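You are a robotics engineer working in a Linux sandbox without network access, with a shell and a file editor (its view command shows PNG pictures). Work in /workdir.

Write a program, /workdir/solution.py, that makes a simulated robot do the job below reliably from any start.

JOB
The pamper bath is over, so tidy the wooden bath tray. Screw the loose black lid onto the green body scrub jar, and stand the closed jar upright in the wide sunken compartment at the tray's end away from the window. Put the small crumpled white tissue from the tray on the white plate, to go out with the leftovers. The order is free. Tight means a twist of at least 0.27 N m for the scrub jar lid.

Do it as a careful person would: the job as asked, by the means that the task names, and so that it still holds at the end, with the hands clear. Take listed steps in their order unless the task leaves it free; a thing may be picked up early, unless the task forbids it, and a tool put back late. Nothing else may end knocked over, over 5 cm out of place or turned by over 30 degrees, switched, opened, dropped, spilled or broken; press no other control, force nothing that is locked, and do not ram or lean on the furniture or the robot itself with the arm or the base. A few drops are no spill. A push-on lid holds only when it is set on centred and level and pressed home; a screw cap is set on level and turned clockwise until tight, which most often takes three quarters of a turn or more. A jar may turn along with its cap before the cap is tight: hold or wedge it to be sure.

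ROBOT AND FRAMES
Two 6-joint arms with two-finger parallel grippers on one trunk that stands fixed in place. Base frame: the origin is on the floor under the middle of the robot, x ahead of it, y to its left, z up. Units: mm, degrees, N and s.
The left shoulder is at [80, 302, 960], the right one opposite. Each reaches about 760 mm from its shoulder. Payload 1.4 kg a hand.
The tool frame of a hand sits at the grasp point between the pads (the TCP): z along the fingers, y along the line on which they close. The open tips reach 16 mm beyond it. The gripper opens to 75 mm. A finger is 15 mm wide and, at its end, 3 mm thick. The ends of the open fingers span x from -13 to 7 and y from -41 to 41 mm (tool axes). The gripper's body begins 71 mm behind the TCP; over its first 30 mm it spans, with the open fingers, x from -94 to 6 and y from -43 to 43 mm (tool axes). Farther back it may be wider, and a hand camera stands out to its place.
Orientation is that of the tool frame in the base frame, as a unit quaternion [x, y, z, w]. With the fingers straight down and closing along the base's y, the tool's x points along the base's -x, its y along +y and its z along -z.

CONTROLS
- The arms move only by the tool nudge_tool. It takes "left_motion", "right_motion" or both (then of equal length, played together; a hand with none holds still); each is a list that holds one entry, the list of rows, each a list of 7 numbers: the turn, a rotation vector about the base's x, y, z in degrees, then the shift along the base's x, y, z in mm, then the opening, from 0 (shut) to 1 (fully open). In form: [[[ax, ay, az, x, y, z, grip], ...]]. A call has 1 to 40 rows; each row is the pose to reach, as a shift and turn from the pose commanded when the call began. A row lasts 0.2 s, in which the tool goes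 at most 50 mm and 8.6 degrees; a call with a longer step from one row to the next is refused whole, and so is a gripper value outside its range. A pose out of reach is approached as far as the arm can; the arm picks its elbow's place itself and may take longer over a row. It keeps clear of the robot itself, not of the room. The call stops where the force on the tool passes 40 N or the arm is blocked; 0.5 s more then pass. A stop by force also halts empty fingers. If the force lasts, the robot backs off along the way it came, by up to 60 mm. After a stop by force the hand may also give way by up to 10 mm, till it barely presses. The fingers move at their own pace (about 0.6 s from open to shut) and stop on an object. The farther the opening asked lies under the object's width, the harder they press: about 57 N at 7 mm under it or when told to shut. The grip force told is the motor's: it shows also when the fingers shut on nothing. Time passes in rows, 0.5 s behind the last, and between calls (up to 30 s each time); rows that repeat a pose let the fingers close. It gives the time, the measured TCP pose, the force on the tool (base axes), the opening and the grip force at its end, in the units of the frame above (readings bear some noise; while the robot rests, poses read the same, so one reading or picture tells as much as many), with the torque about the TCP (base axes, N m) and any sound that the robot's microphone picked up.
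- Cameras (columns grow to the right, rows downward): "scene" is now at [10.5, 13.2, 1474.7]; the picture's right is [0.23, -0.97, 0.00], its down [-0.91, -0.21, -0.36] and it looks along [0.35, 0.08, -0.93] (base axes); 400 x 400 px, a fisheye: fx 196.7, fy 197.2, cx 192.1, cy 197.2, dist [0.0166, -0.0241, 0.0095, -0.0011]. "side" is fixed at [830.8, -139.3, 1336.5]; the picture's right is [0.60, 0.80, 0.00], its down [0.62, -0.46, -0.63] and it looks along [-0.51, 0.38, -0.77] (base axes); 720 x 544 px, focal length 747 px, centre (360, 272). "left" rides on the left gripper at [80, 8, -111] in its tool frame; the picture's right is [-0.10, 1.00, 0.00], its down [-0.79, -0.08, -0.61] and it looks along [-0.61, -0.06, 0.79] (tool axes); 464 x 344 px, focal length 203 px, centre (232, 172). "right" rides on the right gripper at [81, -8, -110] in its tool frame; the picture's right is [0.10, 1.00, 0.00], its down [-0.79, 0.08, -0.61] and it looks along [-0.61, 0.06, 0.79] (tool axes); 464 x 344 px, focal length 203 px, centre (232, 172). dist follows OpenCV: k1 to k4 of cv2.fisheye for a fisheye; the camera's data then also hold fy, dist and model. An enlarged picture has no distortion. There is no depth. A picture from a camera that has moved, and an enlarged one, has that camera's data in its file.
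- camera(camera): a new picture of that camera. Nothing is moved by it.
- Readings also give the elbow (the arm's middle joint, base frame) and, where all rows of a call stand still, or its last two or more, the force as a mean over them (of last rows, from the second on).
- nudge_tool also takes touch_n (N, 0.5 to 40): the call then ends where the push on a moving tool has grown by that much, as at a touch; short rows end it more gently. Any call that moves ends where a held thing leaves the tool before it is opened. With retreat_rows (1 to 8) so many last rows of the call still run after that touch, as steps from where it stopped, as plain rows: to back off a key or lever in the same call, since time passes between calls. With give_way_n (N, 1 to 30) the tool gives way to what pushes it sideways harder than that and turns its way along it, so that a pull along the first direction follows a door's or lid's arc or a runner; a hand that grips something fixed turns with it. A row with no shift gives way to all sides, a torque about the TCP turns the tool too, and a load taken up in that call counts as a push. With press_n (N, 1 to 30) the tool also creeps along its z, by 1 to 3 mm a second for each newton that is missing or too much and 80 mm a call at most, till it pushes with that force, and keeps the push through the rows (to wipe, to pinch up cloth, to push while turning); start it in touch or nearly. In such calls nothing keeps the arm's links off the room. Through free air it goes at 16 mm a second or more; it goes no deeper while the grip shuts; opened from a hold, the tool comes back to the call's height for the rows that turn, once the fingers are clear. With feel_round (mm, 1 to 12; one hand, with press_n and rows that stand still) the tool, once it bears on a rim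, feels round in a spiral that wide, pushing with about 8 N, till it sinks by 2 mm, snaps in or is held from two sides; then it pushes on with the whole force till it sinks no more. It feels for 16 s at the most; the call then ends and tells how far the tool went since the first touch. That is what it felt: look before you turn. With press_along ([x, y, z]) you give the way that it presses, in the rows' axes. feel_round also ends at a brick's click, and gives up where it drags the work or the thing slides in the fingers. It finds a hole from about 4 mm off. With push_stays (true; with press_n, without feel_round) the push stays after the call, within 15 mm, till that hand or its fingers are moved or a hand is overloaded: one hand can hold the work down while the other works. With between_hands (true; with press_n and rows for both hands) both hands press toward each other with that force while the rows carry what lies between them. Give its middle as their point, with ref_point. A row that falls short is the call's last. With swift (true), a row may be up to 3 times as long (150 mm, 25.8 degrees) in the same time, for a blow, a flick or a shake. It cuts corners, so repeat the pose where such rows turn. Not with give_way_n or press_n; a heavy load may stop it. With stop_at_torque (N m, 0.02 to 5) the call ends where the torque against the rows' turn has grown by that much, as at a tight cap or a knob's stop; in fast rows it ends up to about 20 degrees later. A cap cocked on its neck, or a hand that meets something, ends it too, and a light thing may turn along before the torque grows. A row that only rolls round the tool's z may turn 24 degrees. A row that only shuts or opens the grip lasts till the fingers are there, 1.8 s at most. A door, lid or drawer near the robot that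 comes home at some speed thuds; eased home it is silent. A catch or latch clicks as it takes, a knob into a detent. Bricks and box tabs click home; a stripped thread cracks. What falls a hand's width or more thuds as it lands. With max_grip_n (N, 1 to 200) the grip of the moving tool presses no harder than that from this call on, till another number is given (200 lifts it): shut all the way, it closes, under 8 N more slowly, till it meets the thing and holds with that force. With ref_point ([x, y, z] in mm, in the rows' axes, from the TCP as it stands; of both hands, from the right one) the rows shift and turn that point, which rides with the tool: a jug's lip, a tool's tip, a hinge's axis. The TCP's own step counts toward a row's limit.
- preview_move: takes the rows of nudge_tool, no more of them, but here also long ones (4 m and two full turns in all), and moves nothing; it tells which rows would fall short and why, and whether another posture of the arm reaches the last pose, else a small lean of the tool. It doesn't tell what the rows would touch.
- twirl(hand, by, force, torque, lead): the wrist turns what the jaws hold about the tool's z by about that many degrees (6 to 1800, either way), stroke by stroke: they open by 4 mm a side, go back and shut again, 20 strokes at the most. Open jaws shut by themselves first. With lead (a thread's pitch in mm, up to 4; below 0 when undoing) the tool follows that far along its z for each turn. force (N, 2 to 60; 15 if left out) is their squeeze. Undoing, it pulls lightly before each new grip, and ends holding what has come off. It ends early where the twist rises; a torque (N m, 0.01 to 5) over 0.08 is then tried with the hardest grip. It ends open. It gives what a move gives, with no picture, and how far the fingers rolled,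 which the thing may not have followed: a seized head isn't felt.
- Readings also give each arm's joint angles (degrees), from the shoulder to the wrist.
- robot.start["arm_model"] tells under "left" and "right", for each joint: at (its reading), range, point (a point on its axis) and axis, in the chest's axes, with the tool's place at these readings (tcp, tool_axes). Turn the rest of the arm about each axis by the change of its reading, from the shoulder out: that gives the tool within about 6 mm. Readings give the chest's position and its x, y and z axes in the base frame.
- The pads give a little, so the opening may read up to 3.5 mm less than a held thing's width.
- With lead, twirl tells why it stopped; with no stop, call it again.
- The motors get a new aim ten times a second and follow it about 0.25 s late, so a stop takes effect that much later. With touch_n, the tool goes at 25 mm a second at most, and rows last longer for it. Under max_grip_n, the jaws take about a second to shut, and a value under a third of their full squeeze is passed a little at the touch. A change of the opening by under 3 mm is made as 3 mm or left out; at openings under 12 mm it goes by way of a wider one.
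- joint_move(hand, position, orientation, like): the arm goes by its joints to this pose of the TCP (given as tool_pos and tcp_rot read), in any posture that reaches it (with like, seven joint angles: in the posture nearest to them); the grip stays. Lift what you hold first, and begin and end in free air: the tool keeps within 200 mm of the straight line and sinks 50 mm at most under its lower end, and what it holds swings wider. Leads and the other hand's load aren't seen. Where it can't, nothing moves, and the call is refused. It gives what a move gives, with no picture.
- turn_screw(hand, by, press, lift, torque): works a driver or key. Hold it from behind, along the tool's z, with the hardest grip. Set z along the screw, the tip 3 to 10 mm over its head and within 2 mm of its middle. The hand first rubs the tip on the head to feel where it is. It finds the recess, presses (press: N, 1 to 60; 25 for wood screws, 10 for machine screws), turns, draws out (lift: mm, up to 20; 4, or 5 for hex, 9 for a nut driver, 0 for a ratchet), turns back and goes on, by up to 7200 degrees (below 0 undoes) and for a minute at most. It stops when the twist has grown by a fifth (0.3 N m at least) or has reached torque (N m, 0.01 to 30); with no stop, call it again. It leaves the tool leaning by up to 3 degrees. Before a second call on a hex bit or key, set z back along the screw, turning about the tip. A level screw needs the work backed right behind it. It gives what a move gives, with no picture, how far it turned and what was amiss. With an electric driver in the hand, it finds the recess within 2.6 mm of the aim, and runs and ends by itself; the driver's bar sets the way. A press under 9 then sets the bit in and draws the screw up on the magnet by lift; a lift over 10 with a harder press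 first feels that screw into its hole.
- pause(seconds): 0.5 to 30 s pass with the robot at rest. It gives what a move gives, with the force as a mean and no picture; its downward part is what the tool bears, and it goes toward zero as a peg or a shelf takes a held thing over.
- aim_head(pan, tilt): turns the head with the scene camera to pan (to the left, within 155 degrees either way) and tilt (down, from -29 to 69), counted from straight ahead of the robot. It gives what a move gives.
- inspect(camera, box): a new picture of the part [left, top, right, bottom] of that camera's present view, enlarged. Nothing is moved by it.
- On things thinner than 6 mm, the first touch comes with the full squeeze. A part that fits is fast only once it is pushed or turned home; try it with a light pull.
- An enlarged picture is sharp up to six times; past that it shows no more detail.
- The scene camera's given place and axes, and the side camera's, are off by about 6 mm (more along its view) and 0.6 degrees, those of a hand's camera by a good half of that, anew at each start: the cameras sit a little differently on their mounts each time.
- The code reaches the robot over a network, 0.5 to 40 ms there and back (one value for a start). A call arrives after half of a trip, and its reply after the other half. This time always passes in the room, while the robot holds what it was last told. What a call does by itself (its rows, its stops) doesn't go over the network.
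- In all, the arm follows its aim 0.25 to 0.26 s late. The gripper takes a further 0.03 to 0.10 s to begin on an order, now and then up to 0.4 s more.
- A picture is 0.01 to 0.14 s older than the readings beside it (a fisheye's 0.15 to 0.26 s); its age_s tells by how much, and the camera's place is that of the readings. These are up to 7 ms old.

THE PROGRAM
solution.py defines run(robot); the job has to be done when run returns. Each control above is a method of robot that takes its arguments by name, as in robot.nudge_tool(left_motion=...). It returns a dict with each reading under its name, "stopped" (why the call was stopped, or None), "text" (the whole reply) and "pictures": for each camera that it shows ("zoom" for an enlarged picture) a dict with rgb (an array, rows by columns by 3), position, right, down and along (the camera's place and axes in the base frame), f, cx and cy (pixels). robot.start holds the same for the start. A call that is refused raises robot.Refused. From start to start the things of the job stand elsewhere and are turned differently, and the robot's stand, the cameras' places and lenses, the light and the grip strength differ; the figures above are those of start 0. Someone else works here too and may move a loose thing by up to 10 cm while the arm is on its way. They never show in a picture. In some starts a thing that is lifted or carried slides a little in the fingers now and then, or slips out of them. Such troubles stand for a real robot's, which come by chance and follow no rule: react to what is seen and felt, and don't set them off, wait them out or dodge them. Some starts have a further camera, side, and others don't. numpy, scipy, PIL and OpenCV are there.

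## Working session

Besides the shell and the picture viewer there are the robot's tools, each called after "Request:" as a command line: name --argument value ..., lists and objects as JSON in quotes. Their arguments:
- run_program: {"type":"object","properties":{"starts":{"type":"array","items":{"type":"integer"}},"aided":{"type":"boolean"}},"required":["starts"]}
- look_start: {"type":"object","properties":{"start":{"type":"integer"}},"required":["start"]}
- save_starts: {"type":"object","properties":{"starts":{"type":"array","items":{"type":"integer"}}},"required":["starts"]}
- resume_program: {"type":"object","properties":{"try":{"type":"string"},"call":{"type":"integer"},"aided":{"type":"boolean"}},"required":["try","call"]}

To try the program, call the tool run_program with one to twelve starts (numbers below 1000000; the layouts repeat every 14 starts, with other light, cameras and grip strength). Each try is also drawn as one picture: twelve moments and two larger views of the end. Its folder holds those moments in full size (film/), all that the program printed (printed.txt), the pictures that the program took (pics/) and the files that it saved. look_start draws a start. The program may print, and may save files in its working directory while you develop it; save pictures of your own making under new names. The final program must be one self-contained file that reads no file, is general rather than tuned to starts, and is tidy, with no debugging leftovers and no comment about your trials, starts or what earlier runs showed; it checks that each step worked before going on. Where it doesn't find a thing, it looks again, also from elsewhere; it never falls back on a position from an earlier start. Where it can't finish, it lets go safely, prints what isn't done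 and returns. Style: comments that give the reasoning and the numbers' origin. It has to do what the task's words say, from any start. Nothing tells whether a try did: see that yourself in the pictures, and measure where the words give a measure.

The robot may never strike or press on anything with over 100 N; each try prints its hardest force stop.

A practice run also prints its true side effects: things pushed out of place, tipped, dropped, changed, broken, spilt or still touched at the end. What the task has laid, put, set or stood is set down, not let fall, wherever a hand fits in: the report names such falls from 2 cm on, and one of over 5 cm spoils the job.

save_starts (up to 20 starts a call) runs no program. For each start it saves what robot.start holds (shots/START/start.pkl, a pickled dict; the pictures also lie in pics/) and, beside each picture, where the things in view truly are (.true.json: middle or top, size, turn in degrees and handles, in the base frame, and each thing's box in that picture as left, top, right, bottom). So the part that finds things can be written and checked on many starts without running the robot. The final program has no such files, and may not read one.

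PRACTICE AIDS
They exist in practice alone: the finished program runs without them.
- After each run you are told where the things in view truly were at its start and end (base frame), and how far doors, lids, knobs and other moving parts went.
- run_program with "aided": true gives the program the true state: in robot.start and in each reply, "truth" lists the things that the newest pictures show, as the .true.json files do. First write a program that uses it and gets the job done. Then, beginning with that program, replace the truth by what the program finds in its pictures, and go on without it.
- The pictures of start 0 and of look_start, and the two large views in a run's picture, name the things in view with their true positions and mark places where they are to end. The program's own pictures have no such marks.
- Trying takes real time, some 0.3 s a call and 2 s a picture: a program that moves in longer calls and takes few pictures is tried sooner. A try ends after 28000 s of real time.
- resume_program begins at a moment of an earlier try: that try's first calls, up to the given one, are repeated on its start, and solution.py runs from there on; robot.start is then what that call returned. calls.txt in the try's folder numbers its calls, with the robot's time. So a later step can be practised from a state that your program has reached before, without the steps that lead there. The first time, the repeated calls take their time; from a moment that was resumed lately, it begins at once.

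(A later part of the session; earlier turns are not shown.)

```bash
cd /workdir && ls && cat build && wc -l src/*
```

```text
__pycache__
build
dev
m_scene.png
mk
mont.py
pics
runs
shots
solution.py
src
start0
tools_truth.py
v.png
v2.png
#!/bin/bash
# ./build -> final program; ./build rN -> development run with dev/dbg.py + dev/rN.py
cd /workdir
if [ -z "$1" ]; then cat src/*.py > solution.py; else cat src/*.py dev/dbg.py dev/$1.py > solution.py; fi
python3 -m py_compile solution.py && wc -l solution.py
   57 src/10_head.py
  276 src/20_arm.py
  142 src/30_view.py
  363 src/40_things.py
  208 src/50_bench.py
  470 src/60_jar.py
  121 src/70_tissue.py
   48 src/80_run.py
 1685 total
```

```bash
cd /workdir && cat src/10_head* src/2* 
```

```text
"""Tidy the bath tray: close the scrub jar, stand it in the end compartment, put the tissue on the plate.

The head finds the tray and the things on it roughly. The arms' readings are off by more than the job allows, so
before each step a hand's camera corrects them against the tray's rails and the plate, and then looks closely at the
thing to be handled. Things are found by laying their known outlines on the picture; a "match" is the share of such
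an outline that lies on real edges, and each step asks for clearly more of it than clutter gives.

A step that goes wrong raises Trouble. The hands then put down what they hold, and the work goes on from what a new
look shows. Units are mm, degrees, N and N m, in the base frame unless said otherwise.
"""
import functools

import cv2
import numpy as np
from scipy.optimize import least_squares
from scipy.spatial.transform import Rotation

UP = np.array([0.0, 0.0, 1.0])


class Trouble(Exception):
    """A step did not work out."""


def level(heading):
    """Horizontal unit vector at this azimuth."""
    return np.array([np.cos(np.radians(heading)), np.sin(np.radians(heading)), 0.0])


def azimuth(vector):
    """Degrees anticlockwise from straight ahead, as seen from above."""
    return np.degrees(np.arctan2(vector[1], vector[0]))


def turn(vector):
    """Rotation by a rotation vector in degrees."""
    return Rotation.from_rotvec(vector, degrees=True)


def tilting(axis, onto):
    """The least rotation that takes one direction onto another."""
    return Rotation.align_vectors([onto], [axis])[0]


def angle(axis, other=UP):
    """Degrees between two unit vectors."""
    return np.degrees(np.arccos(np.clip(axis @ other, -1, 1)))


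def attitude(heading, lean):
    """Tool orientation with its camera facing `heading` and the fingers swung `lean` from straight down that way."""
    return turn(heading * UP) * turn([0, 180 - lean, 0])


def at_height(point, z):
    return np.array([point[0], point[1], z], float)


# ---------------------------------------------------------------- arms

JOINTS = [0, 1, 3, 4, 5, 6]                   # the model's third joint is fixed
WRIST_TO_TCP = np.array([45.0, 0.0, 200.0])   # from the model, in tool axes; an error of angle swings this lever
# The joints act as springs with friction. Both are measured from how far a joint's reading lies off its command:
STIFFNESS = np.radians([80, 80, 80, 10, 10, 10])      # N m per degree, under a known load
PLAY = np.array([0.18, 0.75, 0.27, 0.25, 0.3, 0.3])   # degrees by which it trails while it moves


class Chain:
    """Kinematics of one arm, from the robot's own model."""

    def __init__(self, model, chest):
        self.at = np.array(model["at"])[JOINTS]
        self.limits = np.array(model["range"])[JOINTS]
        self.points = np.array(model["point"])[JOINTS] + chest
        axes = np.array(model["axis"])[JOINTS]
        self.axes = axes / np.linalg.norm(axes, axis=1)[:, None]
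        self.tcp = np.array(model["tcp"]) + chest
        self.tool = Rotation.from_matrix(np.array(model["tool_axes"]).T)

    def forward(self, joints):
        """Tool position, orientation and Jacobian (per radian, in metres)."""
        rot, shift, points, axes = np.eye(3), np.zeros(3), [], []
        for point, axis, change in zip(self.points, self.axes, np.radians(joints - self.at)):
            points.append(rot @ point + shift)
            axes.append(rot @ axis)
            step = cv2.Rodrigues(axis * change)[0]
            shift = shift + rot @ (point - step @ point)
            rot = rot @ step
        tcp = rot @ self.tcp + shift
        jacobian = np.hstack([np.cross(axes, tcp - np.array(points)) / 1000, axes]).T
        return tcp, Rotation.from_matrix(rot) * self.tool, jacobian

    def inverse(self, position, orientation, near):
        """The joints closest to `near` that reach the pose, or None."""
        joints = np.array(near, float)
        for _ in range(50):
            tcp, rot, jacobian = self.forward(joints)
            error = np.r_[(position - tcp) / 1000, (orientation * rot.inv()).as_rotvec()]
            if np.linalg.norm(error) < 1e-5:
                return joints
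            step = np.linalg.solve(jacobian.T @ jacobian + 1e-6 * np.eye(6), jacobian.T @ error)
            joints += np.clip(np.degrees(step), -12, 12)
        return None

    def margin(self, joints):
        """Degrees left to the nearest joint limit."""
        if joints is None:
            return -np.inf
        return min((joints - self.limits[:, 0]).min(), (self.limits[:, 1] - joints).min())

    def comfort(self, joints):
        """The same for planning: with the elbow nearly straight the readings stray by centimetres, so that is out."""
        return -np.inf if joints is None else min(self.margin(joints), joints[2] - 38)

    def clip(self, joints, spare):
        return np.clip(joints, self.limits[:, 0] + spare, self.limits[:, 1] - spare)

    def rows(self, start, path):
        """The path with joints put in between wherever a step is more than a row's 50 mm or 8.6 degrees."""
        rows = []
        for first, last in zip([start] + path, path):
            (here, frame, _), (there, goal, _) = self.forward(first), self.forward(last)
            share = max(np.linalg.norm(there - here) / 45, np.degrees((goal * frame.inv()).magnitude()) / 8.2)
            rows += list(np.linspace(first, last, 2 + int(share))[1:])
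        return rows


def eased(steps):
    """Fractions of a way, at most 1 / steps apart, that start and end softly: the arm overshoots a sudden stop."""
    count = int(np.ceil(steps)) + 3
    speed = np.minimum(1, np.minimum(np.arange(count) + 0.5, count - np.arange(count) - 0.5) / 3)
    return np.cumsum(speed) / speed.sum()


class Arm:
    """One arm, steered in true coordinates.

    Its readings are off by some millimetres and degrees, which the hand's camera measures (`skew`, `offset`).
    Its joints trail their command by friction and load, so the command is led by just that much.
    """

    def __init__(self, robot, side):
        self.robot, self.side, self.reply = robot, side, robot.start
        self.other = None             # the second arm
        self.chain = Chain(robot.start["arm_model"][side], np.array(robot.start["chest position"]))
        self.skew, self.offset = Rotation.identity(), np.zeros(3)
        self.lens = self.to_tool(robot.start["pictures"][side]["position"])
        self.calibrated = False
        self.opening = 1.0
        self.grip = None              # width of what the fingers hold
        self.command = self.joints()
        self.bias = np.zeros(6)       # steady lag of the joints
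        self.load = 0.0               # weight that the hand carries
        self.push = np.zeros(3)       # force that the tool is made to exert

    def read(self, name):
        return np.array(self.reply[f"{self.side}_{name}"])

    @property
    def position(self):
        return self.read("tool_pos") + self.misreading(self.orientation)

    @property
    def orientation(self):
        return self.skew * Rotation.from_quat(self.read("tcp_rot"))

    @property
    def heading(self):
        return azimuth(self.orientation.apply([0, 1, 0])) - 90

    def misreading(self, orientation):
        """How far the TCP truly lies from its reading when the tool is turned like this."""
        return self.offset + orientation.apply(WRIST_TO_TCP) - (self.skew.inv() * orientation).apply(WRIST_TO_TCP)

    def correct(self, rotation, shift):
        """Take note that the tool is truly turned and shifted by this much more than was thought."""
        position = self.position + shift
        self.skew = turn(rotation) * self.skew
        self.offset = self.offset + position - self.position

    def to_world(self, point):
        return self.position + self.orientation.apply(point)

    def to_tool(self, point):
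        return self.orientation.inv().apply(point - self.position)

    def joints(self):
        """The present joint angles, worked out from the pose, which is read more finely."""
        angles = self.read("joint angles")[JOINTS]
        exact = self.chain.inverse(self.read("tool_pos"), Rotation.from_quat(self.read("tcp_rot")), angles)
        return angles if exact is None else exact

    def solve(self, position, orientation, near=None):
        """Joint readings at which the tool truly has this pose, or None."""
        near = self.joints() if near is None else near
        return self.chain.inverse(position - self.misreading(orientation), self.skew.inv() * orientation, near)

    def bend(self, joints, force):
        """Degrees by which the joints give way when the tool exerts this force."""
        return self.chain.forward(joints)[2][:3].T @ force / STIFFNESS

    def send(self, commands, **options):
        """Play joint commands as rows, which count from the last command."""
        commands = self.chain.rows(self.command, commands)
        for first in range(0, len(commands), 40):
            origin, frame, _ = self.chain.forward(self.command)
            rows = []
            for self.command in commands[first:first + 40]:
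                position, orientation, _ = self.chain.forward(self.command)
                rotation = (orientation * frame.inv()).as_rotvec(degrees=True)
                rows.append([float(x) for x in (*rotation, *(position - origin), self.opening)])
            self.reply = self.other.reply = self.robot.nudge_tool(**{f"{self.side}_motion": [rows]}, **options)
            lost = self.grip and self.read("grip_width") < 0.5 * self.grip
            if lost:
                self.grip, self.load = None, 0.0
            if self.reply["stopped"]:
                for arm in (self, self.other):   # a stop makes the measured pose the command, for both arms
                    arm.command, arm.push = arm.joints(), np.zeros(3)
                raise Trouble(self.reply["stopped"])
            if "out of reach" in self.reply["text"]:   # the rest of the rows has then been left out
                self.command = self.joints() + self.bias
                raise Trouble(f"the {self.side} arm is in its own way")
            if lost:
                raise Trouble(f"the {self.side} hand has lost what it held")

    def track(self, path, push=0.0, touching=False):
        """Pass through the joint positions, one a row, while the downward push fades over to `push` newtons."""
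        joints = self.joints()
        lag = self.command - joints - self.bias - self.bend(joints, self.push)
        play = np.clip(lag, -PLAY, PLAY)
        excess, commands, travel = lag - play, [], np.zeros(6)
        for i, ahead in enumerate(path):
            step, joints = ahead - joints, ahead
            # The lead swings over quickly when a joint reverses; `travel` is its way since then.
            play = np.clip(play + 8 * step, -PLAY, PLAY)
            travel = np.where(step * travel < 0, 0, travel) + step
            share = min(1.0, (i + 1) / min(len(path), 5))
            force = self.push + ((self.load - push) * UP - self.push) * share
            lead = self.bias + play + excess * (1 - share) + self.bend(joints, force)
            commands.append(self.chain.clip(joints + lead, 0.3))
        self.push = (self.load - push) * UP
        self.send(commands + commands[-1:])
        if not push and not touching:
            # Only joints that were really sliding tell their steady lag; the others may just be stuck.
            bias = self.bias + (joints - self.joints()) * np.where(np.abs(travel) > 0.3, 0.6, 0.3)
            self.bias = np.clip(bias, -2.5, 2.5)
            self.command = self.command - (bias - self.bias)   # no joint lags by more, so the command was misjudged

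    def follow(self, poses, slack=1.0, **options):
        """The same for poses; a joint that should pass its limit by up to `slack` degrees just stays there."""
        path = [self.joints()]
        for position, orientation in poses:
            path.append(self.solve(position, orientation, path[-1]))
            if self.chain.margin(path[-1]) < -slack or np.abs(path[-1] - path[-2]).max() > 25:
                raise Trouble(f"the {self.side} arm does not reach {position.round()}")
        self.track([self.chain.clip(joints, 1.0) for joints in path[1:]], **options)

    def glide(self, position, orientation):
        """Go to a pose with all joints turning evenly, on a curve that bends no joint further than its ends do."""
        start, end = self.joints(), self.solve(position, orientation, self.chain.at)
        if self.chain.margin(end) < 0:
            raise Trouble(f"the {self.side} arm does not reach {position.round()}")
        self.track([start + share * (end - start) for share in eased(np.abs(end - start).max() / 8)])

    def go(self, position, orientation=None, speed=30.0, **options):
        """Go straight to a pose, at up to `speed` mm a row."""
        start, frame = self.position, self.orientation
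        way = np.asarray(position) - start
        swing = np.zeros(3) if orientation is None else (orientation * frame.inv()).as_rotvec(degrees=True)
        steps = max(np.linalg.norm(way) / speed, np.linalg.norm(swing) / 6.5)
        self.follow([(start + way * s, turn(swing * s) * frame) for s in eased(steps)], **options)

    def sweep(self, pivot, axis, degrees, pace=6.0, **options):
        """Turn the tool about the axis through `pivot`, by `pace` degrees a row."""
        arm, frame = self.position - pivot, self.orientation
        swings = [turn(degrees * share * axis) for share in eased(abs(degrees) / pace)]
        self.follow([(pivot + swing.apply(arm), swing * frame) for swing in swings], **options)

    def sweep_room(self, pivot, axis, way):
        """How far the joints let the tool turn about that axis; `way` is 1 for anticlockwise, -1 for clockwise."""
        joints, arm, frame = self.joints(), self.position - pivot, self.orientation
        for degrees in range(0, 360, 3):
            swing = turn(way * (degrees + 3) * axis)
            joints = self.solve(pivot + swing.apply(arm), swing * frame, joints)
            if self.chain.comfort(joints) < 2.5:
                break
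        return degrees

    def twist(self, pivot, axis):
        """Torque on the tool about the axis through `pivot`."""
        return (self.read("ft_torque") + np.cross(self.position - pivot, self.read("ft_force")) / 1000) @ axis

    def settle(self, position, orientation=None, within=1.5, speed=8.0, tries=4):
        """Go to a pose in free air and correct until the reading agrees; returns what error is left."""
        orientation = self.orientation if orientation is None else orientation
        for _ in range(tries):
            self.go(position, orientation, speed)
            if np.linalg.norm(self.position - position) < within:
                break
        return np.linalg.norm(self.position - position)

    def grasp(self, least, most, thing, firmly=True):
        """Shut the fingers, which must stop at a width that fits the thing."""
        self.opening = 0.0
        # Under 8 N they close slowly; a knock would run through the tray and upset the fruit in the glass.
        self.send([self.command] * 2, max_grip_n=6)
        if firmly:
            self.send([self.command] * 2, max_grip_n=200)
        if not least < self.read("grip_width") < most:
            raise Trouble(f"the {self.side} hand missed the {thing}")
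        self.grip = self.read("grip_width")

    def open(self, width=75.0):
        self.opening, self.grip = min(width / 75, 1.0), None
        self.send([self.command] * 2)

    def release(self, width=75.0):
        """Open the hand without its jumping up as the weight leaves it."""
        self.load = 0.0
        self.go(self.position, touching=True)
        self.open(width)

    def set_down(self):
        """Lower what the hand holds in short steps until something bears it; the soft arm then pushes with some 4 N."""
        for _ in range(15):
            height = self.position[2]
            self.go(self.position - 8 * UP, speed=4, touching=True)
            if height - self.position[2] < 3:
                break

    def back_off(self, distance):
        """Draw the hand back along its fingers."""
        self.go(self.to_world([0, 0, -distance]), speed=6, slack=20)
```

```bash
cd /workdir && cat src/30* src/40* 
```

```text
# ---------------------------------------------------------------- pictures

def ring(radius, z=0.0, count=48):
    """Points of a level circle round the origin, anticlockwise from above."""
    angles = np.linspace(0, 2 * np.pi, count, endpoint=False)
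    return np.c_[radius * np.cos(angles), radius * np.sin(angles), np.full(count, z)]


def drum(radius, bottom, top):
    """Corners of an upright cylinder round the origin."""
    return np.vstack([ring(radius, bottom, 24), ring(radius, top, 24)])


def lattice(spans, step):
    """Offsets `step` apart that fill +-spans."""
    ticks = [np.arange(-(span // step), span // step + 1) * step for span in spans]
    return np.stack(np.meshgrid(*ticks), -1).reshape(-1, len(spans))


def hand_shape(width):
    """Corners of the gripper's convex parts in tool axes, two fingers and the body: its stated size, a little more."""
    finger = np.array([[7, 0, 16], [-10, 0, 11], [7, 3, 16], [7, 0, -70], [7, 26, -66], [-90, 0, -70], [-90, 26, -66]])
    fingers = [(finger + [0, width / 2, 0]) * [1, sign, 1] for sign in (-1, 1)]
    body = np.array([[x, y, z] for x in (-94, 12) for y in (-60, 60) for z in (-64, -105)])
    return fingers + [body]


class View:
    """A picture together with the true place of its camera."""

    def __init__(self, picture, arm=None):
        self.rgb = picture["rgb"].astype(np.float32)
        self.f = picture["f"]
        self.middle = np.array([picture["cx"], picture["cy"]]) - 0.5   # it is stated from the pixel's corner
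        self.axes = np.array([picture[name] for name in ("right", "down", "along")], float)
        self.eye = np.array(picture["position"], float)
        # Wood has next to no blue in it, so everything else stands out best in that channel.
        self.blue = cv2.GaussianBlur(np.sqrt(self.rgb[..., 2] + 3), (0, 0), 0.8)
        self.smooth = cv2.GaussianBlur(self.rgb, (0, 0), 1.2)
        self.clear = np.ones(self.blue.shape, np.float32)
        self.grid = np.eye(3)   # axes along which a search spreads
        if arm:
            self.axes, self.eye = arm.skew.apply(self.axes), arm.to_world(arm.lens)

    def project(self, points):
        local = (points - self.eye) @ self.axes.T
        return self.middle + self.f * local[..., :2] / np.maximum(local[..., 2:], 5.0)

    def ground(self, pixel, z):
        """The point at height z that shows at this pixel."""
        ray = np.r_[(pixel - self.middle) / self.f, 1] @ self.axes
        return self.eye + ray * (z - self.eye[2]) / ray[2]

    def facing(self, place):
        """Axes of the plane through the place that lies square to the line of sight; a ball looks round in it."""
        sight = (place - self.eye) / np.linalg.norm(place - self.eye)
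        aside = np.cross(sight, self.axes[1])
        aside /= np.linalg.norm(aside)
        return np.array([aside, np.cross(sight, aside), sight])

    def gap(self, place, step):
        """How far to either side of an edge to compare, in mm: the search's step, or the blur if that is more."""
        return max(step, 1.5 * np.linalg.norm(place - self.eye) / self.f)

    def shadow(self, corners):
        """The pixels that this convex body covers, with a small margin."""
        hull = cv2.convexHull(np.clip(self.project(corners), -5000, 5000).astype(np.int32))
        return cv2.polylines(cv2.fillConvexPoly(np.zeros_like(self.clear), hull, 1), [hull], True, 1, 5)

    def hide(self, corners):
        """Leave what this convex body covers out of all searches."""
        self.clear *= 1 - self.shadow(corners)

    def sample(self, image, pixels):
        """Image values at the pixels; nan where they are hidden or outside."""
        grid = pixels.reshape(-1, pixels.shape[-2], 2).astype(np.float32)
        values = cv2.remap(image, grid, None, cv2.INTER_LINEAR, borderMode=cv2.BORDER_REPLICATE)
        values[cv2.remap(self.clear, grid, None, cv2.INTER_NEAREST) == 0] = np.nan
        return values.reshape(pixels.shape[:-1] + image.shape[2:])

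    def contrast(self, image, places, bright, dark, enough):
        """For each place, how well (-1 to 1) the `bright` points around it outshine their `dark` partners."""
        gain = self.sample(image, self.project(places[:, None] + bright))
        gain -= self.sample(image, self.project(places[:, None] + dark))
        seen = np.isfinite(gain).sum(1)
        return np.nansum(np.tanh(gain / enough), 1) / np.maximum(seen, 0.6 * len(bright))

    def seek(self, score, guess, spans, step, finest):
        """The place within +-spans of the guess that scores best, by ever finer grids, and its score."""
        free = np.array(spans) > 0
        while True:
            places = guess + lattice(spans, step) @ self.grid
            scores = score(places, step)
            guess = places[scores.argmax()]
            if step <= finest:
                return guess, scores.max()
            spans, step = 1.5 * step * free, step / 2

    def edges(self, image, points, ahead, reach, either):
        """Look sideways from each point of an outline for the steepest rise to its left, as seen going `ahead`.

        With `either`, a fall counts as well.
        """
        pixels = self.project(points)
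        along = self.project(points + ahead) - pixels
        along /= np.linalg.norm(along, axis=1)[:, None] + 1e-9
        left = along[:, ::-1] * [1, -1]
        ticks = np.arange(-reach - 1.5, reach + 1.6, 0.5)
        across = pixels[:, None] + ticks[:, None] * left[:, None]
        profile = np.mean([self.sample(image, across + k * along[:, None]) for k in (-1.5, 0, 1.5)], 0)
        rise = np.nan_to_num(profile[:, 4:] - profile[:, :-4])
        signs = np.sign(rise) if either else np.ones_like(rise)
        rise = rise * signs
        best = rise[:, 1:-1].argmax(1) + 1
        before, peak, after = (rise[np.arange(len(best)), best + k] for k in (-1, 0, 1))
        nudge = np.clip(0.5 * (after - before) / (2 * peak - before - after + 1e-6), -1, 1)
        # Light bleeds a third of a pixel into the dark side of an edge.
        found = pixels + (ticks[best + 2] + 0.5 * nudge + 0.3 * signs[np.arange(len(best)), best])[:, None] * left
        return found, left, np.where(np.isfinite(profile[:, len(ticks) // 2]), peak, np.nan)

    def fit(self, image, outline, guess, spread, reach, faint=0.5, rivals=2, either=False):
        """Parameters that lay `outline(parameters)` on the picture's edges, and the share of it that then matches.

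        The parameters are expected within `spread` of zero. A point matches if it lies on the steepest edge
        within `rivals` pixels of it.
        """
        def misses(parameters):
            return ((self.project(outline(parameters)[0]) - found) * left).sum(1)[strength > faint]

        def costs(parameters):
            # Wrong edges weigh little; neighbouring points err together, so each counts for a fraction.
            miss = misses(parameters) / max(reach / 5, 0.5)
            return np.r_[0.6 * np.sign(miss) * np.sqrt(np.log1p(miss ** 2)), parameters / spread]

        while reach >= 2:
            found, left, strength = self.edges(image, *outline(guess), reach, either)
            guess = least_squares(costs, guess, x_scale=spread, method="lm", max_nfev=25 * len(guess)).x
            reach /= 2
        found, left, strength = self.edges(image, *outline(guess), rivals, either)
        return guess, (np.abs(misses(guess)) < 1).sum() / max(np.isfinite(strength).sum(), 20)


# ---------------------------------------------------------------- things

# Sizes of the things and heights above the floor, measured on them in the cameras' pictures.
DECK, FLOOR = 588.0, 570.0                            # the tray's top and the compartment's floor
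RAIL, END_BAR, END_FOOT = 592.5, 595.2, 574.0         # the frame: top of its sides, top and foot of its end
TRAY_HALF = 117.4                                     # half its width
SLOT = 88.0                                           # middle of the wide compartment, from the tray's near end
PLATE_RADIUS, PLATE_RIM, PLATE_WELL = 97.4, 604.8, 593.0
JAR_RADIUS, BASE_RADIUS = 37.4, 35.0                  # its body, and the flat of its bottom
JAR_HEIGHT, CLOSED_HEIGHT = 82.0, 85.0
LABEL = (18.0, 55.5)                                  # the green label's edges, above the jar's bottom
THREAD_RADIUS, THREAD_DEPTHS = 34.3, (4.0, 8.6)       # the two white rings of the neck, below the rim
FALLEN = 35.0                                         # the jar topples at atan(35 / 41) = 40 degrees
LID_RADIUS, LID_HEIGHT = 37.4, 14.0
TISSUE_HEIGHT = 32.0
WRAPPER_RADIUS, WRAPPER_HEIGHT = 27.0, 22.0
GLASS_FOOT, GLASS_BOWL = 35.0, (47.0, 680.0, 806.0)   # radius; radius, bottom and top

# Outline of a finger as its camera sees it, in tool axes with y counted from the pad.
FINGER = np.array([[-25.4, 0, -14], [-9.3, 0, 10.5], [5.3, 0, 16], [6.4, 3, 16], [7, 7.8, -13.3], [7, 14.7, -30]])


def circle(radius, z=0.0, count=48):
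    """Points of a ring and the way on from each."""
    points = ring(radius, z, count)
    return points, np.cross(UP, points) / radius


def stroke(start, end, spacing):
    """Points along a line and the way on from each."""
    length = np.linalg.norm(end - start)
    count = max(int(length / spacing), 3)
    return start + np.outer(np.arange(count) + 0.5, end - start) / count, np.tile((end - start) / length, (count, 1))


def joined(pieces):
    """One outline made of several."""
    return tuple(np.vstack(part) for part in zip(*pieces))


class Tray:
    """Places on the tray: `across` to the right of its middle line, `along` from its near end toward the window."""

    def __init__(self, end, heading):
        self.end, self.heading = at_height(end, 0), heading
        self.axes = np.array([level(heading - 90), level(heading), UP])

    def point(self, across, along, z):
        return self.end + np.array([across, along, z]) @ self.axes

    def local(self, point):
        return (point - self.end) @ self.axes.T

    def outline(self, eye, overhang=0.0):
        """The frame's outer edges, clockwise, but for sides whose wall shows to an eye more than `overhang` outside."""
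        across, along, _ = self.local(eye)
        lines = []
        if along > -overhang:
            end = END_BAR if along > 0 else END_FOOT
            lines.append(((TRAY_HALF - 8, 0, end), (8 - TRAY_HALF, 0, end)))
        for first, last in ((12, 296), (388, 560)):   # both rails are interrupted beside the plate
            if across > -TRAY_HALF - overhang:
                lines.append(((-TRAY_HALF, first, RAIL), (-TRAY_HALF, last, RAIL)))
            if across < TRAY_HALF + overhang:
                lines.append(((TRAY_HALF, last, RAIL), (TRAY_HALF, first, RAIL)))
        return joined(stroke(self.point(*a), self.point(*b), 8.0) for a, b in lines)


def find_lens(arm, view):
    """Where the camera really sits on the hand, from where the fingertips show; returns how well they matched."""
    points, ahead = joined(stroke(a, b, 2.5) for a, b in zip(FINGER, FINGER[1:]))
    points = points + [0, arm.read("grip_width") / 2, 0]
    points, ahead = (np.vstack([half, half * [1, -1, 1]]) for half in (points, ahead))
    points = arm.to_world(points)
    aside = np.cross(arm.orientation.apply(ahead), points - view.eye)
    aside /= np.linalg.norm(aside, axis=1)[:, None]
    image = cv2.GaussianBlur(np.sqrt(view.rgb + 3), (0, 0), 0.8)

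    def score(shifts, step):
        # The ground may be lighter or darker than the fingers, so any change of colour counts.
        moved, gap = points - arm.orientation.apply(shifts)[:, None], max(0.7 * step, 0.35) * aside
        change = view.sample(image, view.project(moved + gap)) - view.sample(image, view.project(moved - gap))
        return np.tanh(np.linalg.norm(np.nan_to_num(change), axis=-1) / 1.5).mean(1)

    shift, match = view.seek(score, np.zeros(3), (12, 12, 14), 2.0, 0.125)
    return arm.lens + shift, match


def find_tray(view):
    """The tray as the head sees it: a dark strip of known width whose one end points to the robot."""
    image = cv2.GaussianBlur(view.blue, (0, 0), 1.5)
    plan = np.array([(side, along) for side in (-1, 1) for along in range(25, 500, 40)]
                    + [(across, 0) for across in np.linspace(-0.8, 0.8, 12)], float)
    inside = np.c_[plan[:, 0] * (TRAY_HALF - 8), np.maximum(plan[:, 1], 8), np.zeros(len(plan))]
    outside = inside + np.where(plan[:, 1:] > 0, plan[:, :1] * [28, 0, 0], [0, -34, 0])
    middle, best = view.ground(np.array(view.blue.shape[::-1]) / 2, RAIL), (-1, None)
    for heading in range(-30, 121, 3):
        axes = Tray(middle, heading).axes
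        ends = middle + lattice((130, 200, 0), 10.0) @ axes - 330 * axes[1]
        scores = view.contrast(image, ends, outside @ axes, inside @ axes, 3.0)
        best = max(best, (scores.max(), Tray(ends[scores.argmax()], heading)), key=lambda pair: pair[0])
    rough = best[1]

    def moved(change):
        return Tray(rough.point(change[0], change[1], 0), rough.heading + change[2])

    points, ahead = rough.outline(view.eye, np.inf)

    def outline(change):
        swing = turn(change[2] * UP)
        return moved(change).end + swing.apply(points - rough.end), swing.apply(ahead)

    return moved(view.fit(view.blue, outline, np.zeros(3), np.array([20, 20, 3.0]), 8)[0]), best[0]


def find_plate(view, guess, span):
    """Middle of the plate's rim, which is lighter than all round it."""
    def score(places, step):
        gap = view.gap(guess, step)
        return view.contrast(view.blue, places, ring(PLATE_RADIUS - gap), ring(PLATE_RADIUS + gap), 4.0)

    return view.seek(score, at_height(guess, PLATE_RIM), (span, span, 0), 4.0, 0.25)


def find_lid(view, guess, spans):
    """Middle of the loose lid's top. It is grey, and so both lighter in blue and less red than the wood."""
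    tint = np.log((view.smooth[..., 2] + 6) / (view.smooth[..., 0] + 6))
    grey = np.where(view.smooth.mean(2) < 110, tint, -0.5)

    def score(places, step):
        gap = view.gap(guess, step)
        inner, outer = ring(LID_RADIUS - gap), ring(LID_RADIUS + gap)
        edge = view.contrast(view.blue, places, inner, outer, 1.5)
        return edge if step < 2 else (edge + view.contrast(grey, places, 0.7 * inner, 1.2 * outer, 0.25)) / 2

    return view.seek(score, at_height(guess, DECK + LID_HEIGHT), spans, 4.0, 0.25)


def fit_round(view, image, outline, place, axis, starts=(np.zeros(3),), **options):
    """Place and axis of a round thing, and how well they match; `outline(place, axis)` draws it."""
    def moved(change):
        return place + change[:3], turn(change[3:]).apply(axis)

    fits = [view.fit(image, lambda change: outline(*moved(change)), np.r_[start, 0, 0, 0], np.repeat([7, 6.0], 3), 16,
                     **options) for start in starts]
    change, match = max(fits, key=lambda pair: pair[1])
    return moved(change), match


def disc(radius, top, axis, count):
    """Outline of a circle round `top`, square to the axis."""
    front = np.cross([0, 1, 0], axis)
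    frame = np.array([front, np.cross(axis, front), axis * np.linalg.norm(front)]) / np.linalg.norm(front)
    points, ahead = circle(radius, count=count)
    return top + points @ frame, ahead @ frame


def fit_lying_lid(view, guess, span):
    """Top and axis of the lid from close by, where its size also tells its height."""
    rough = find_lid(view, guess, (span, span, 0))[0]
    return fit_round(view, view.blue, lambda top, axis: disc(LID_RADIUS, top, axis, 64), rough, UP)


def fit_raised_lid(view, guess, axis):
    """The same in the hand or on the jar, where the ground may be lighter or darker and its lower edge shows too."""
    near = (disc(1, 0, axis, 48)[0] @ (view.eye - guess)) > 1.3 * LID_RADIUS

    def outline(top, tilted):
        points, ahead = disc(LID_RADIUS - 0.5, top, tilted, 48)   # its ribs make it look a little smaller
        return joined([(points, ahead), (points[near] - LID_HEIGHT * tilted, ahead[near])])

    aside = view.facing(guess)[0]
    starts = lattice((5, 5), 5.0) @ np.array([np.cross(aside, axis), axis])
    return fit_round(view, view.blue, outline, guess, axis, starts, faint=0.3, rivals=4, either=True)


def greenness(view):
    """Bright where the jar's label shows: it reads about 0.8 whatever the colour cast, grey and wood 0 or less."""
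    red, green, blue = np.moveaxis(view.smooth + 8, -1, 0)
    return np.clip(np.log(green * green / (red * blue)), 0, 0.8)


def label_outline(eye, bottom, axis, inward=0.0):
    """The border of the label's part that faces the eye, anticlockwise: its lower and upper edge and its two sides."""
    front = eye - bottom - axis * ((eye - bottom) @ axis)
    limit = np.arccos(min(JAR_RADIUS / np.linalg.norm(front), 0.9))
    front /= np.linalg.norm(front)
    angles = np.linspace(-limit, limit, 20)[:, None]
    spokes = np.cos(angles) * front + np.sin(angles) * np.cross(axis, front)
    arc, onward = JAR_RADIUS * spokes[2:-2], np.cross(axis, spokes[2:-2])
    heights, upward = np.linspace(LABEL[0] + 4, LABEL[1] - 4, 12)[:, None] * axis, np.tile(axis, (12, 1))
    return [(arc + axis * (LABEL[0] + 2 * inward), onward), (arc + axis * (LABEL[1] - 2 * inward), -onward),
            ((JAR_RADIUS - inward) * spokes[-1] + heights, upward),
            ((JAR_RADIUS - inward) * spokes[0] + heights, -upward)]


def find_label(view, guess, spans, axis=UP):
    """Middle of the jar's bottom, by its green label."""
    image = greenness(view)

    def score(places, step):
        middle, gap = places.mean(0), view.gap(guess, step)
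        inner, outer = (joined(label_outline(view.eye, middle, axis, inward))[0] for inward in (gap, -gap))
        return view.contrast(image, places, inner, outer, 0.4)

    return view.seek(score, guess, spans, 4.0, 0.25)


def fit_label(view, guess, axis, spans):
    """The jar from close by: the middle of its bottom, its axis, and how well they match."""
    def outline(middle, tilted):
        bottom = middle - np.mean(LABEL) * tilted
        points, ahead = joined(label_outline(view.eye, bottom, tilted))
        return bottom + points, ahead

    rough = find_label(view, guess, spans, axis)[0] + np.mean(LABEL) * axis
    (middle, axis), match = fit_round(view, greenness(view), outline, rough, axis, faint=0.1)
    return (middle - np.mean(LABEL) * axis, axis), match


def fit_closed_jar(view, guess, axis, spans):
    """The same for the closed jar: its lid, and the end that faces the eye, tell its tilt much better."""
    half = CLOSED_HEIGHT / 2
    radius, height = (LID_RADIUS, CLOSED_HEIGHT) if (view.eye - guess) @ axis > half else (BASE_RADIUS, 2.0)

    def outline(middle, tilted):
        bottom = middle - half * tilted
        label = label_outline(view.eye, bottom, tilted)
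        lid = label[0][0] + (CLOSED_HEIGHT - LID_HEIGHT + 1 - LABEL[0]) * tilted
        end, round_end = disc(radius, height * tilted, tilted, 40)
        points, ahead = joined([*label, (lid, label[0][1]), (end, -round_end)])
        return bottom + points, ahead

    # In this mixture the bare jar is darkest, then come its lid and its bottom, the wood, and the label.
    image = 8 * greenness(view) - view.blue
    rough = find_label(view, guess, spans, axis)[0] + half * axis
    (middle, axis), match = fit_round(view, image, outline, rough, axis, lattice((0, 0, 8), 8.0), faint=0.2, rivals=3)
    return (middle - half * axis, axis), match


def tipped(bottom, axis):
    """Where the jar's bottom is if it has this axis, and its label is where the upright jar's would be."""
    return bottom + np.mean(LABEL) * (UP - axis)


def fit_jar(view, guess, axis):
    """Bottom and axis of the jar, and whether its lid is on."""
    for fit in (fit_label, fit_closed_jar):
        (bottom, tilted), match = fit(view, tipped(guess, axis), axis, (56, 56, 16))
        # Barcode and glare can fake a slight tilt of the label, so the thread rings have the last word on that.
        middle, ways = bottom + np.mean(LABEL) * tilted, [tilted, UP] if angle(tilted) < 15 else [tilted]
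        mouths = [(*find_mouth(view, middle + (JAR_HEIGHT - np.mean(LABEL)) * way, way, (10, 10, 12)), way)
                  for way in ways]
        rim, mouth, way = max(mouths, key=lambda found: found[1])
        if mouth > 0.42:
            return (rim - JAR_HEIGHT * way, way, False), (match + mouth) / 2
    return (bottom, tilted, True), match


def find_jar(view, guess):
    """The jar may have been moved, or may lean or lie on one of the tray's bars after a slip."""
    def merit(finding):
        # Among so many tilted guesses one may fit a little better by chance, so they have to win clearly.
        (_, axis, _), match = finding
        return match - 0.1 * (angle(axis) > 8)

    best = fit_jar(view, guess, UP)
    if best[1] < 0.5 or angle(best[0][1]) > 8:
        for tilt, spacing in ((25, 45), (50, 20), (75, 15)):
            axes = [turn(tilt * level(heading)).apply(UP) for heading in range(0, 360, spacing)]
            axes.sort(key=lambda axis: -find_label(view, tipped(guess, axis), (48, 48, 12), axis)[1])
            best = max(best, *(fit_jar(view, guess, axis) for axis in axes[:3]), key=merit)
    return best


def find_mouth(view, guess, axis, spans):
    """Middle of the open jar's mouth, by the two white thread rings that frame the darker scrub."""
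    frame, enough = tilting(UP, axis), 6.0
    rings = frame.apply(np.vstack([ring(THREAD_RADIUS, -depth) for depth in THREAD_DEPTHS]))
    ground = frame.apply(np.vstack([ring(THREAD_RADIUS - 9, -8)] * 2))
    if angle(axis) > FALLEN:
        # From the side only their upper arcs show, faintly, against the neck between them.
        rings, enough = rings[rings[:, 2] > 0], 2.5
        ground = rings - np.outer(rings @ axis + np.mean(THREAD_DEPTHS), axis)

    def score(places, step):
        blur = 0.4 * step * view.f / np.linalg.norm(guess - view.eye)
        return view.contrast(cv2.GaussianBlur(view.blue, (0, 0), blur), places, rings, ground, enough)

    return view.seek(score, guess, spans, 2.0, 0.25)


def ripple(view, places, patch):
    """By what share the brightness varies from millimetre to millimetre on this patch round each place."""
    millimetre = view.f / np.linalg.norm(places.mean(0) - view.eye)
    blue = np.log(cv2.GaussianBlur(view.rgb[..., 2], (0, 0), millimetre) + 8)
    detail = np.abs(blue - cv2.GaussianBlur(blue, (0, 0), 3 * millimetre))
    return np.median(view.sample(detail, view.project(places[:, None] + patch)), axis=1)


def find_tissue(view, guess, spans):
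    """The tissue's middle: a white, creased lump with darker ground all round."""
    guess = at_height(guess, DECK + TISSUE_HEIGHT / 2)
    plane = view.facing(guess)
    core, around = (np.vstack([ring(a, 0, 8), ring(b, 0, 16)]) @ plane for a, b in ((3, 8), (34, 27)))
    white = cv2.GaussianBlur(np.sqrt(view.rgb.min(2) + 3), (0, 0), 1.5 * view.f / np.linalg.norm(guess - view.eye))
    place, match = view.seek(lambda places, _: view.contrast(white, places, core, around, 6.0), guess, spans, 4.0, 2.0)
    # The soap is a white lump too, but its smooth top ripples by under 5 %, the paper by over 7 %.
    if not ripple(view, place[None], lattice((9, 9, 0), 3.0) @ plane)[0] > 0.06:
        return place, 0.0
    # The lump is ragged, so the centroid of its light part tells its middle better than its outline does.
    patch = lattice((26, 26, 0), 2.0)
    patch = place + patch[np.linalg.norm(patch, axis=1) <= 26] @ plane
    shades = np.nan_to_num(view.sample(white, view.project(patch)))
    dark, light = np.percentile(shades, (20, 95))
    weights = np.clip(5 * (shades - dark) / (light - dark + 1e-6) - 1.5, 1e-6, 1)
    return view.ground(view.project(weights @ patch / weights.sum()), guess[2]), match


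def find_wrapper(view, guess, span):
    """The crumpled wrapper, which is the only blue thing on the tray."""
    blueness = np.clip(np.log((view.smooth[..., 2] + 6) / (view.smooth[..., 1] + 6)), 0, 0.4)
    inner = np.vstack([ring(WRAPPER_RADIUS - 7, 0, 24), ring(10, 0, 24)])
    outer = np.vstack([ring(WRAPPER_RADIUS + 7, 0, 24)] * 2)
    return view.seek(lambda places, _: view.contrast(blueness, places, inner, outer, 0.3),
                     at_height(guess, DECK + WRAPPER_HEIGHT / 2), (span, span, 0), 4.0, 1.0)


def find_glass(view, guess, span):
    """The wine glass, by the light edge of its foot."""
    edge = np.vstack([ring(GLASS_FOOT)] * 2)
    beside = np.vstack([ring(GLASS_FOOT - 5), ring(GLASS_FOOT + 5)])

    def score(places, step):
        return view.contrast(view.blue, places, edge, beside, 1.5)

    return view.seek(score, at_height(guess, DECK + 2), (span, span, 0), 2.0, 1.0)


def find_free_spot(view, plate):
    """The place near the plate's middle with the most bare china round it."""
    around = np.vstack([ring(radius, 0, 16) for radius in (8, 18, 28, 38)])
    offsets = lattice((40, 40, 0), 4.0)
    offsets = offsets[np.linalg.norm(offsets, axis=1) <= 40]
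    places = at_height(plate, PLATE_WELL) + offsets
    shades = np.nan_to_num(view.sample(view.blue, view.project(places[:, None] + around)))
    bare = shades > 0.8 * np.percentile(shades, 85)
    return places[(bare.mean(1) - 0.002 * np.linalg.norm(offsets, axis=1)).argmax()]


def tissue_on_plate(view, plate):
    """How plainly the tissue shows on the plate, from 1 up: as a creased patch with none of the food's warm colours."""
    offsets = lattice((64, 64, 0), 4.0)
    places = at_height(plate, PLATE_WELL + TISSUE_HEIGHT / 2) + offsets[np.linalg.norm(offsets, axis=1) <= 64]
    patch = lattice((12, 12, 0), 3.0)
    shades = np.log(cv2.GaussianBlur(view.rgb, (0, 0), view.f / np.linalg.norm(plate - view.eye)) + 8)
    tints = view.sample(shades[..., 2] - shades[..., 0], view.project(places[:, None] + patch))
    white = np.percentile(tints, 10, axis=1) > np.nanpercentile(tints, 70) - 0.12
    creases = ripple(view, places, patch)
    # Grain and shadows ripple the china's brightness by up to 2 %, creases that of paper by 6 % and more.
    return np.where(white, creases - np.nanpercentile(creases, 20), 0).max() / 0.038
```

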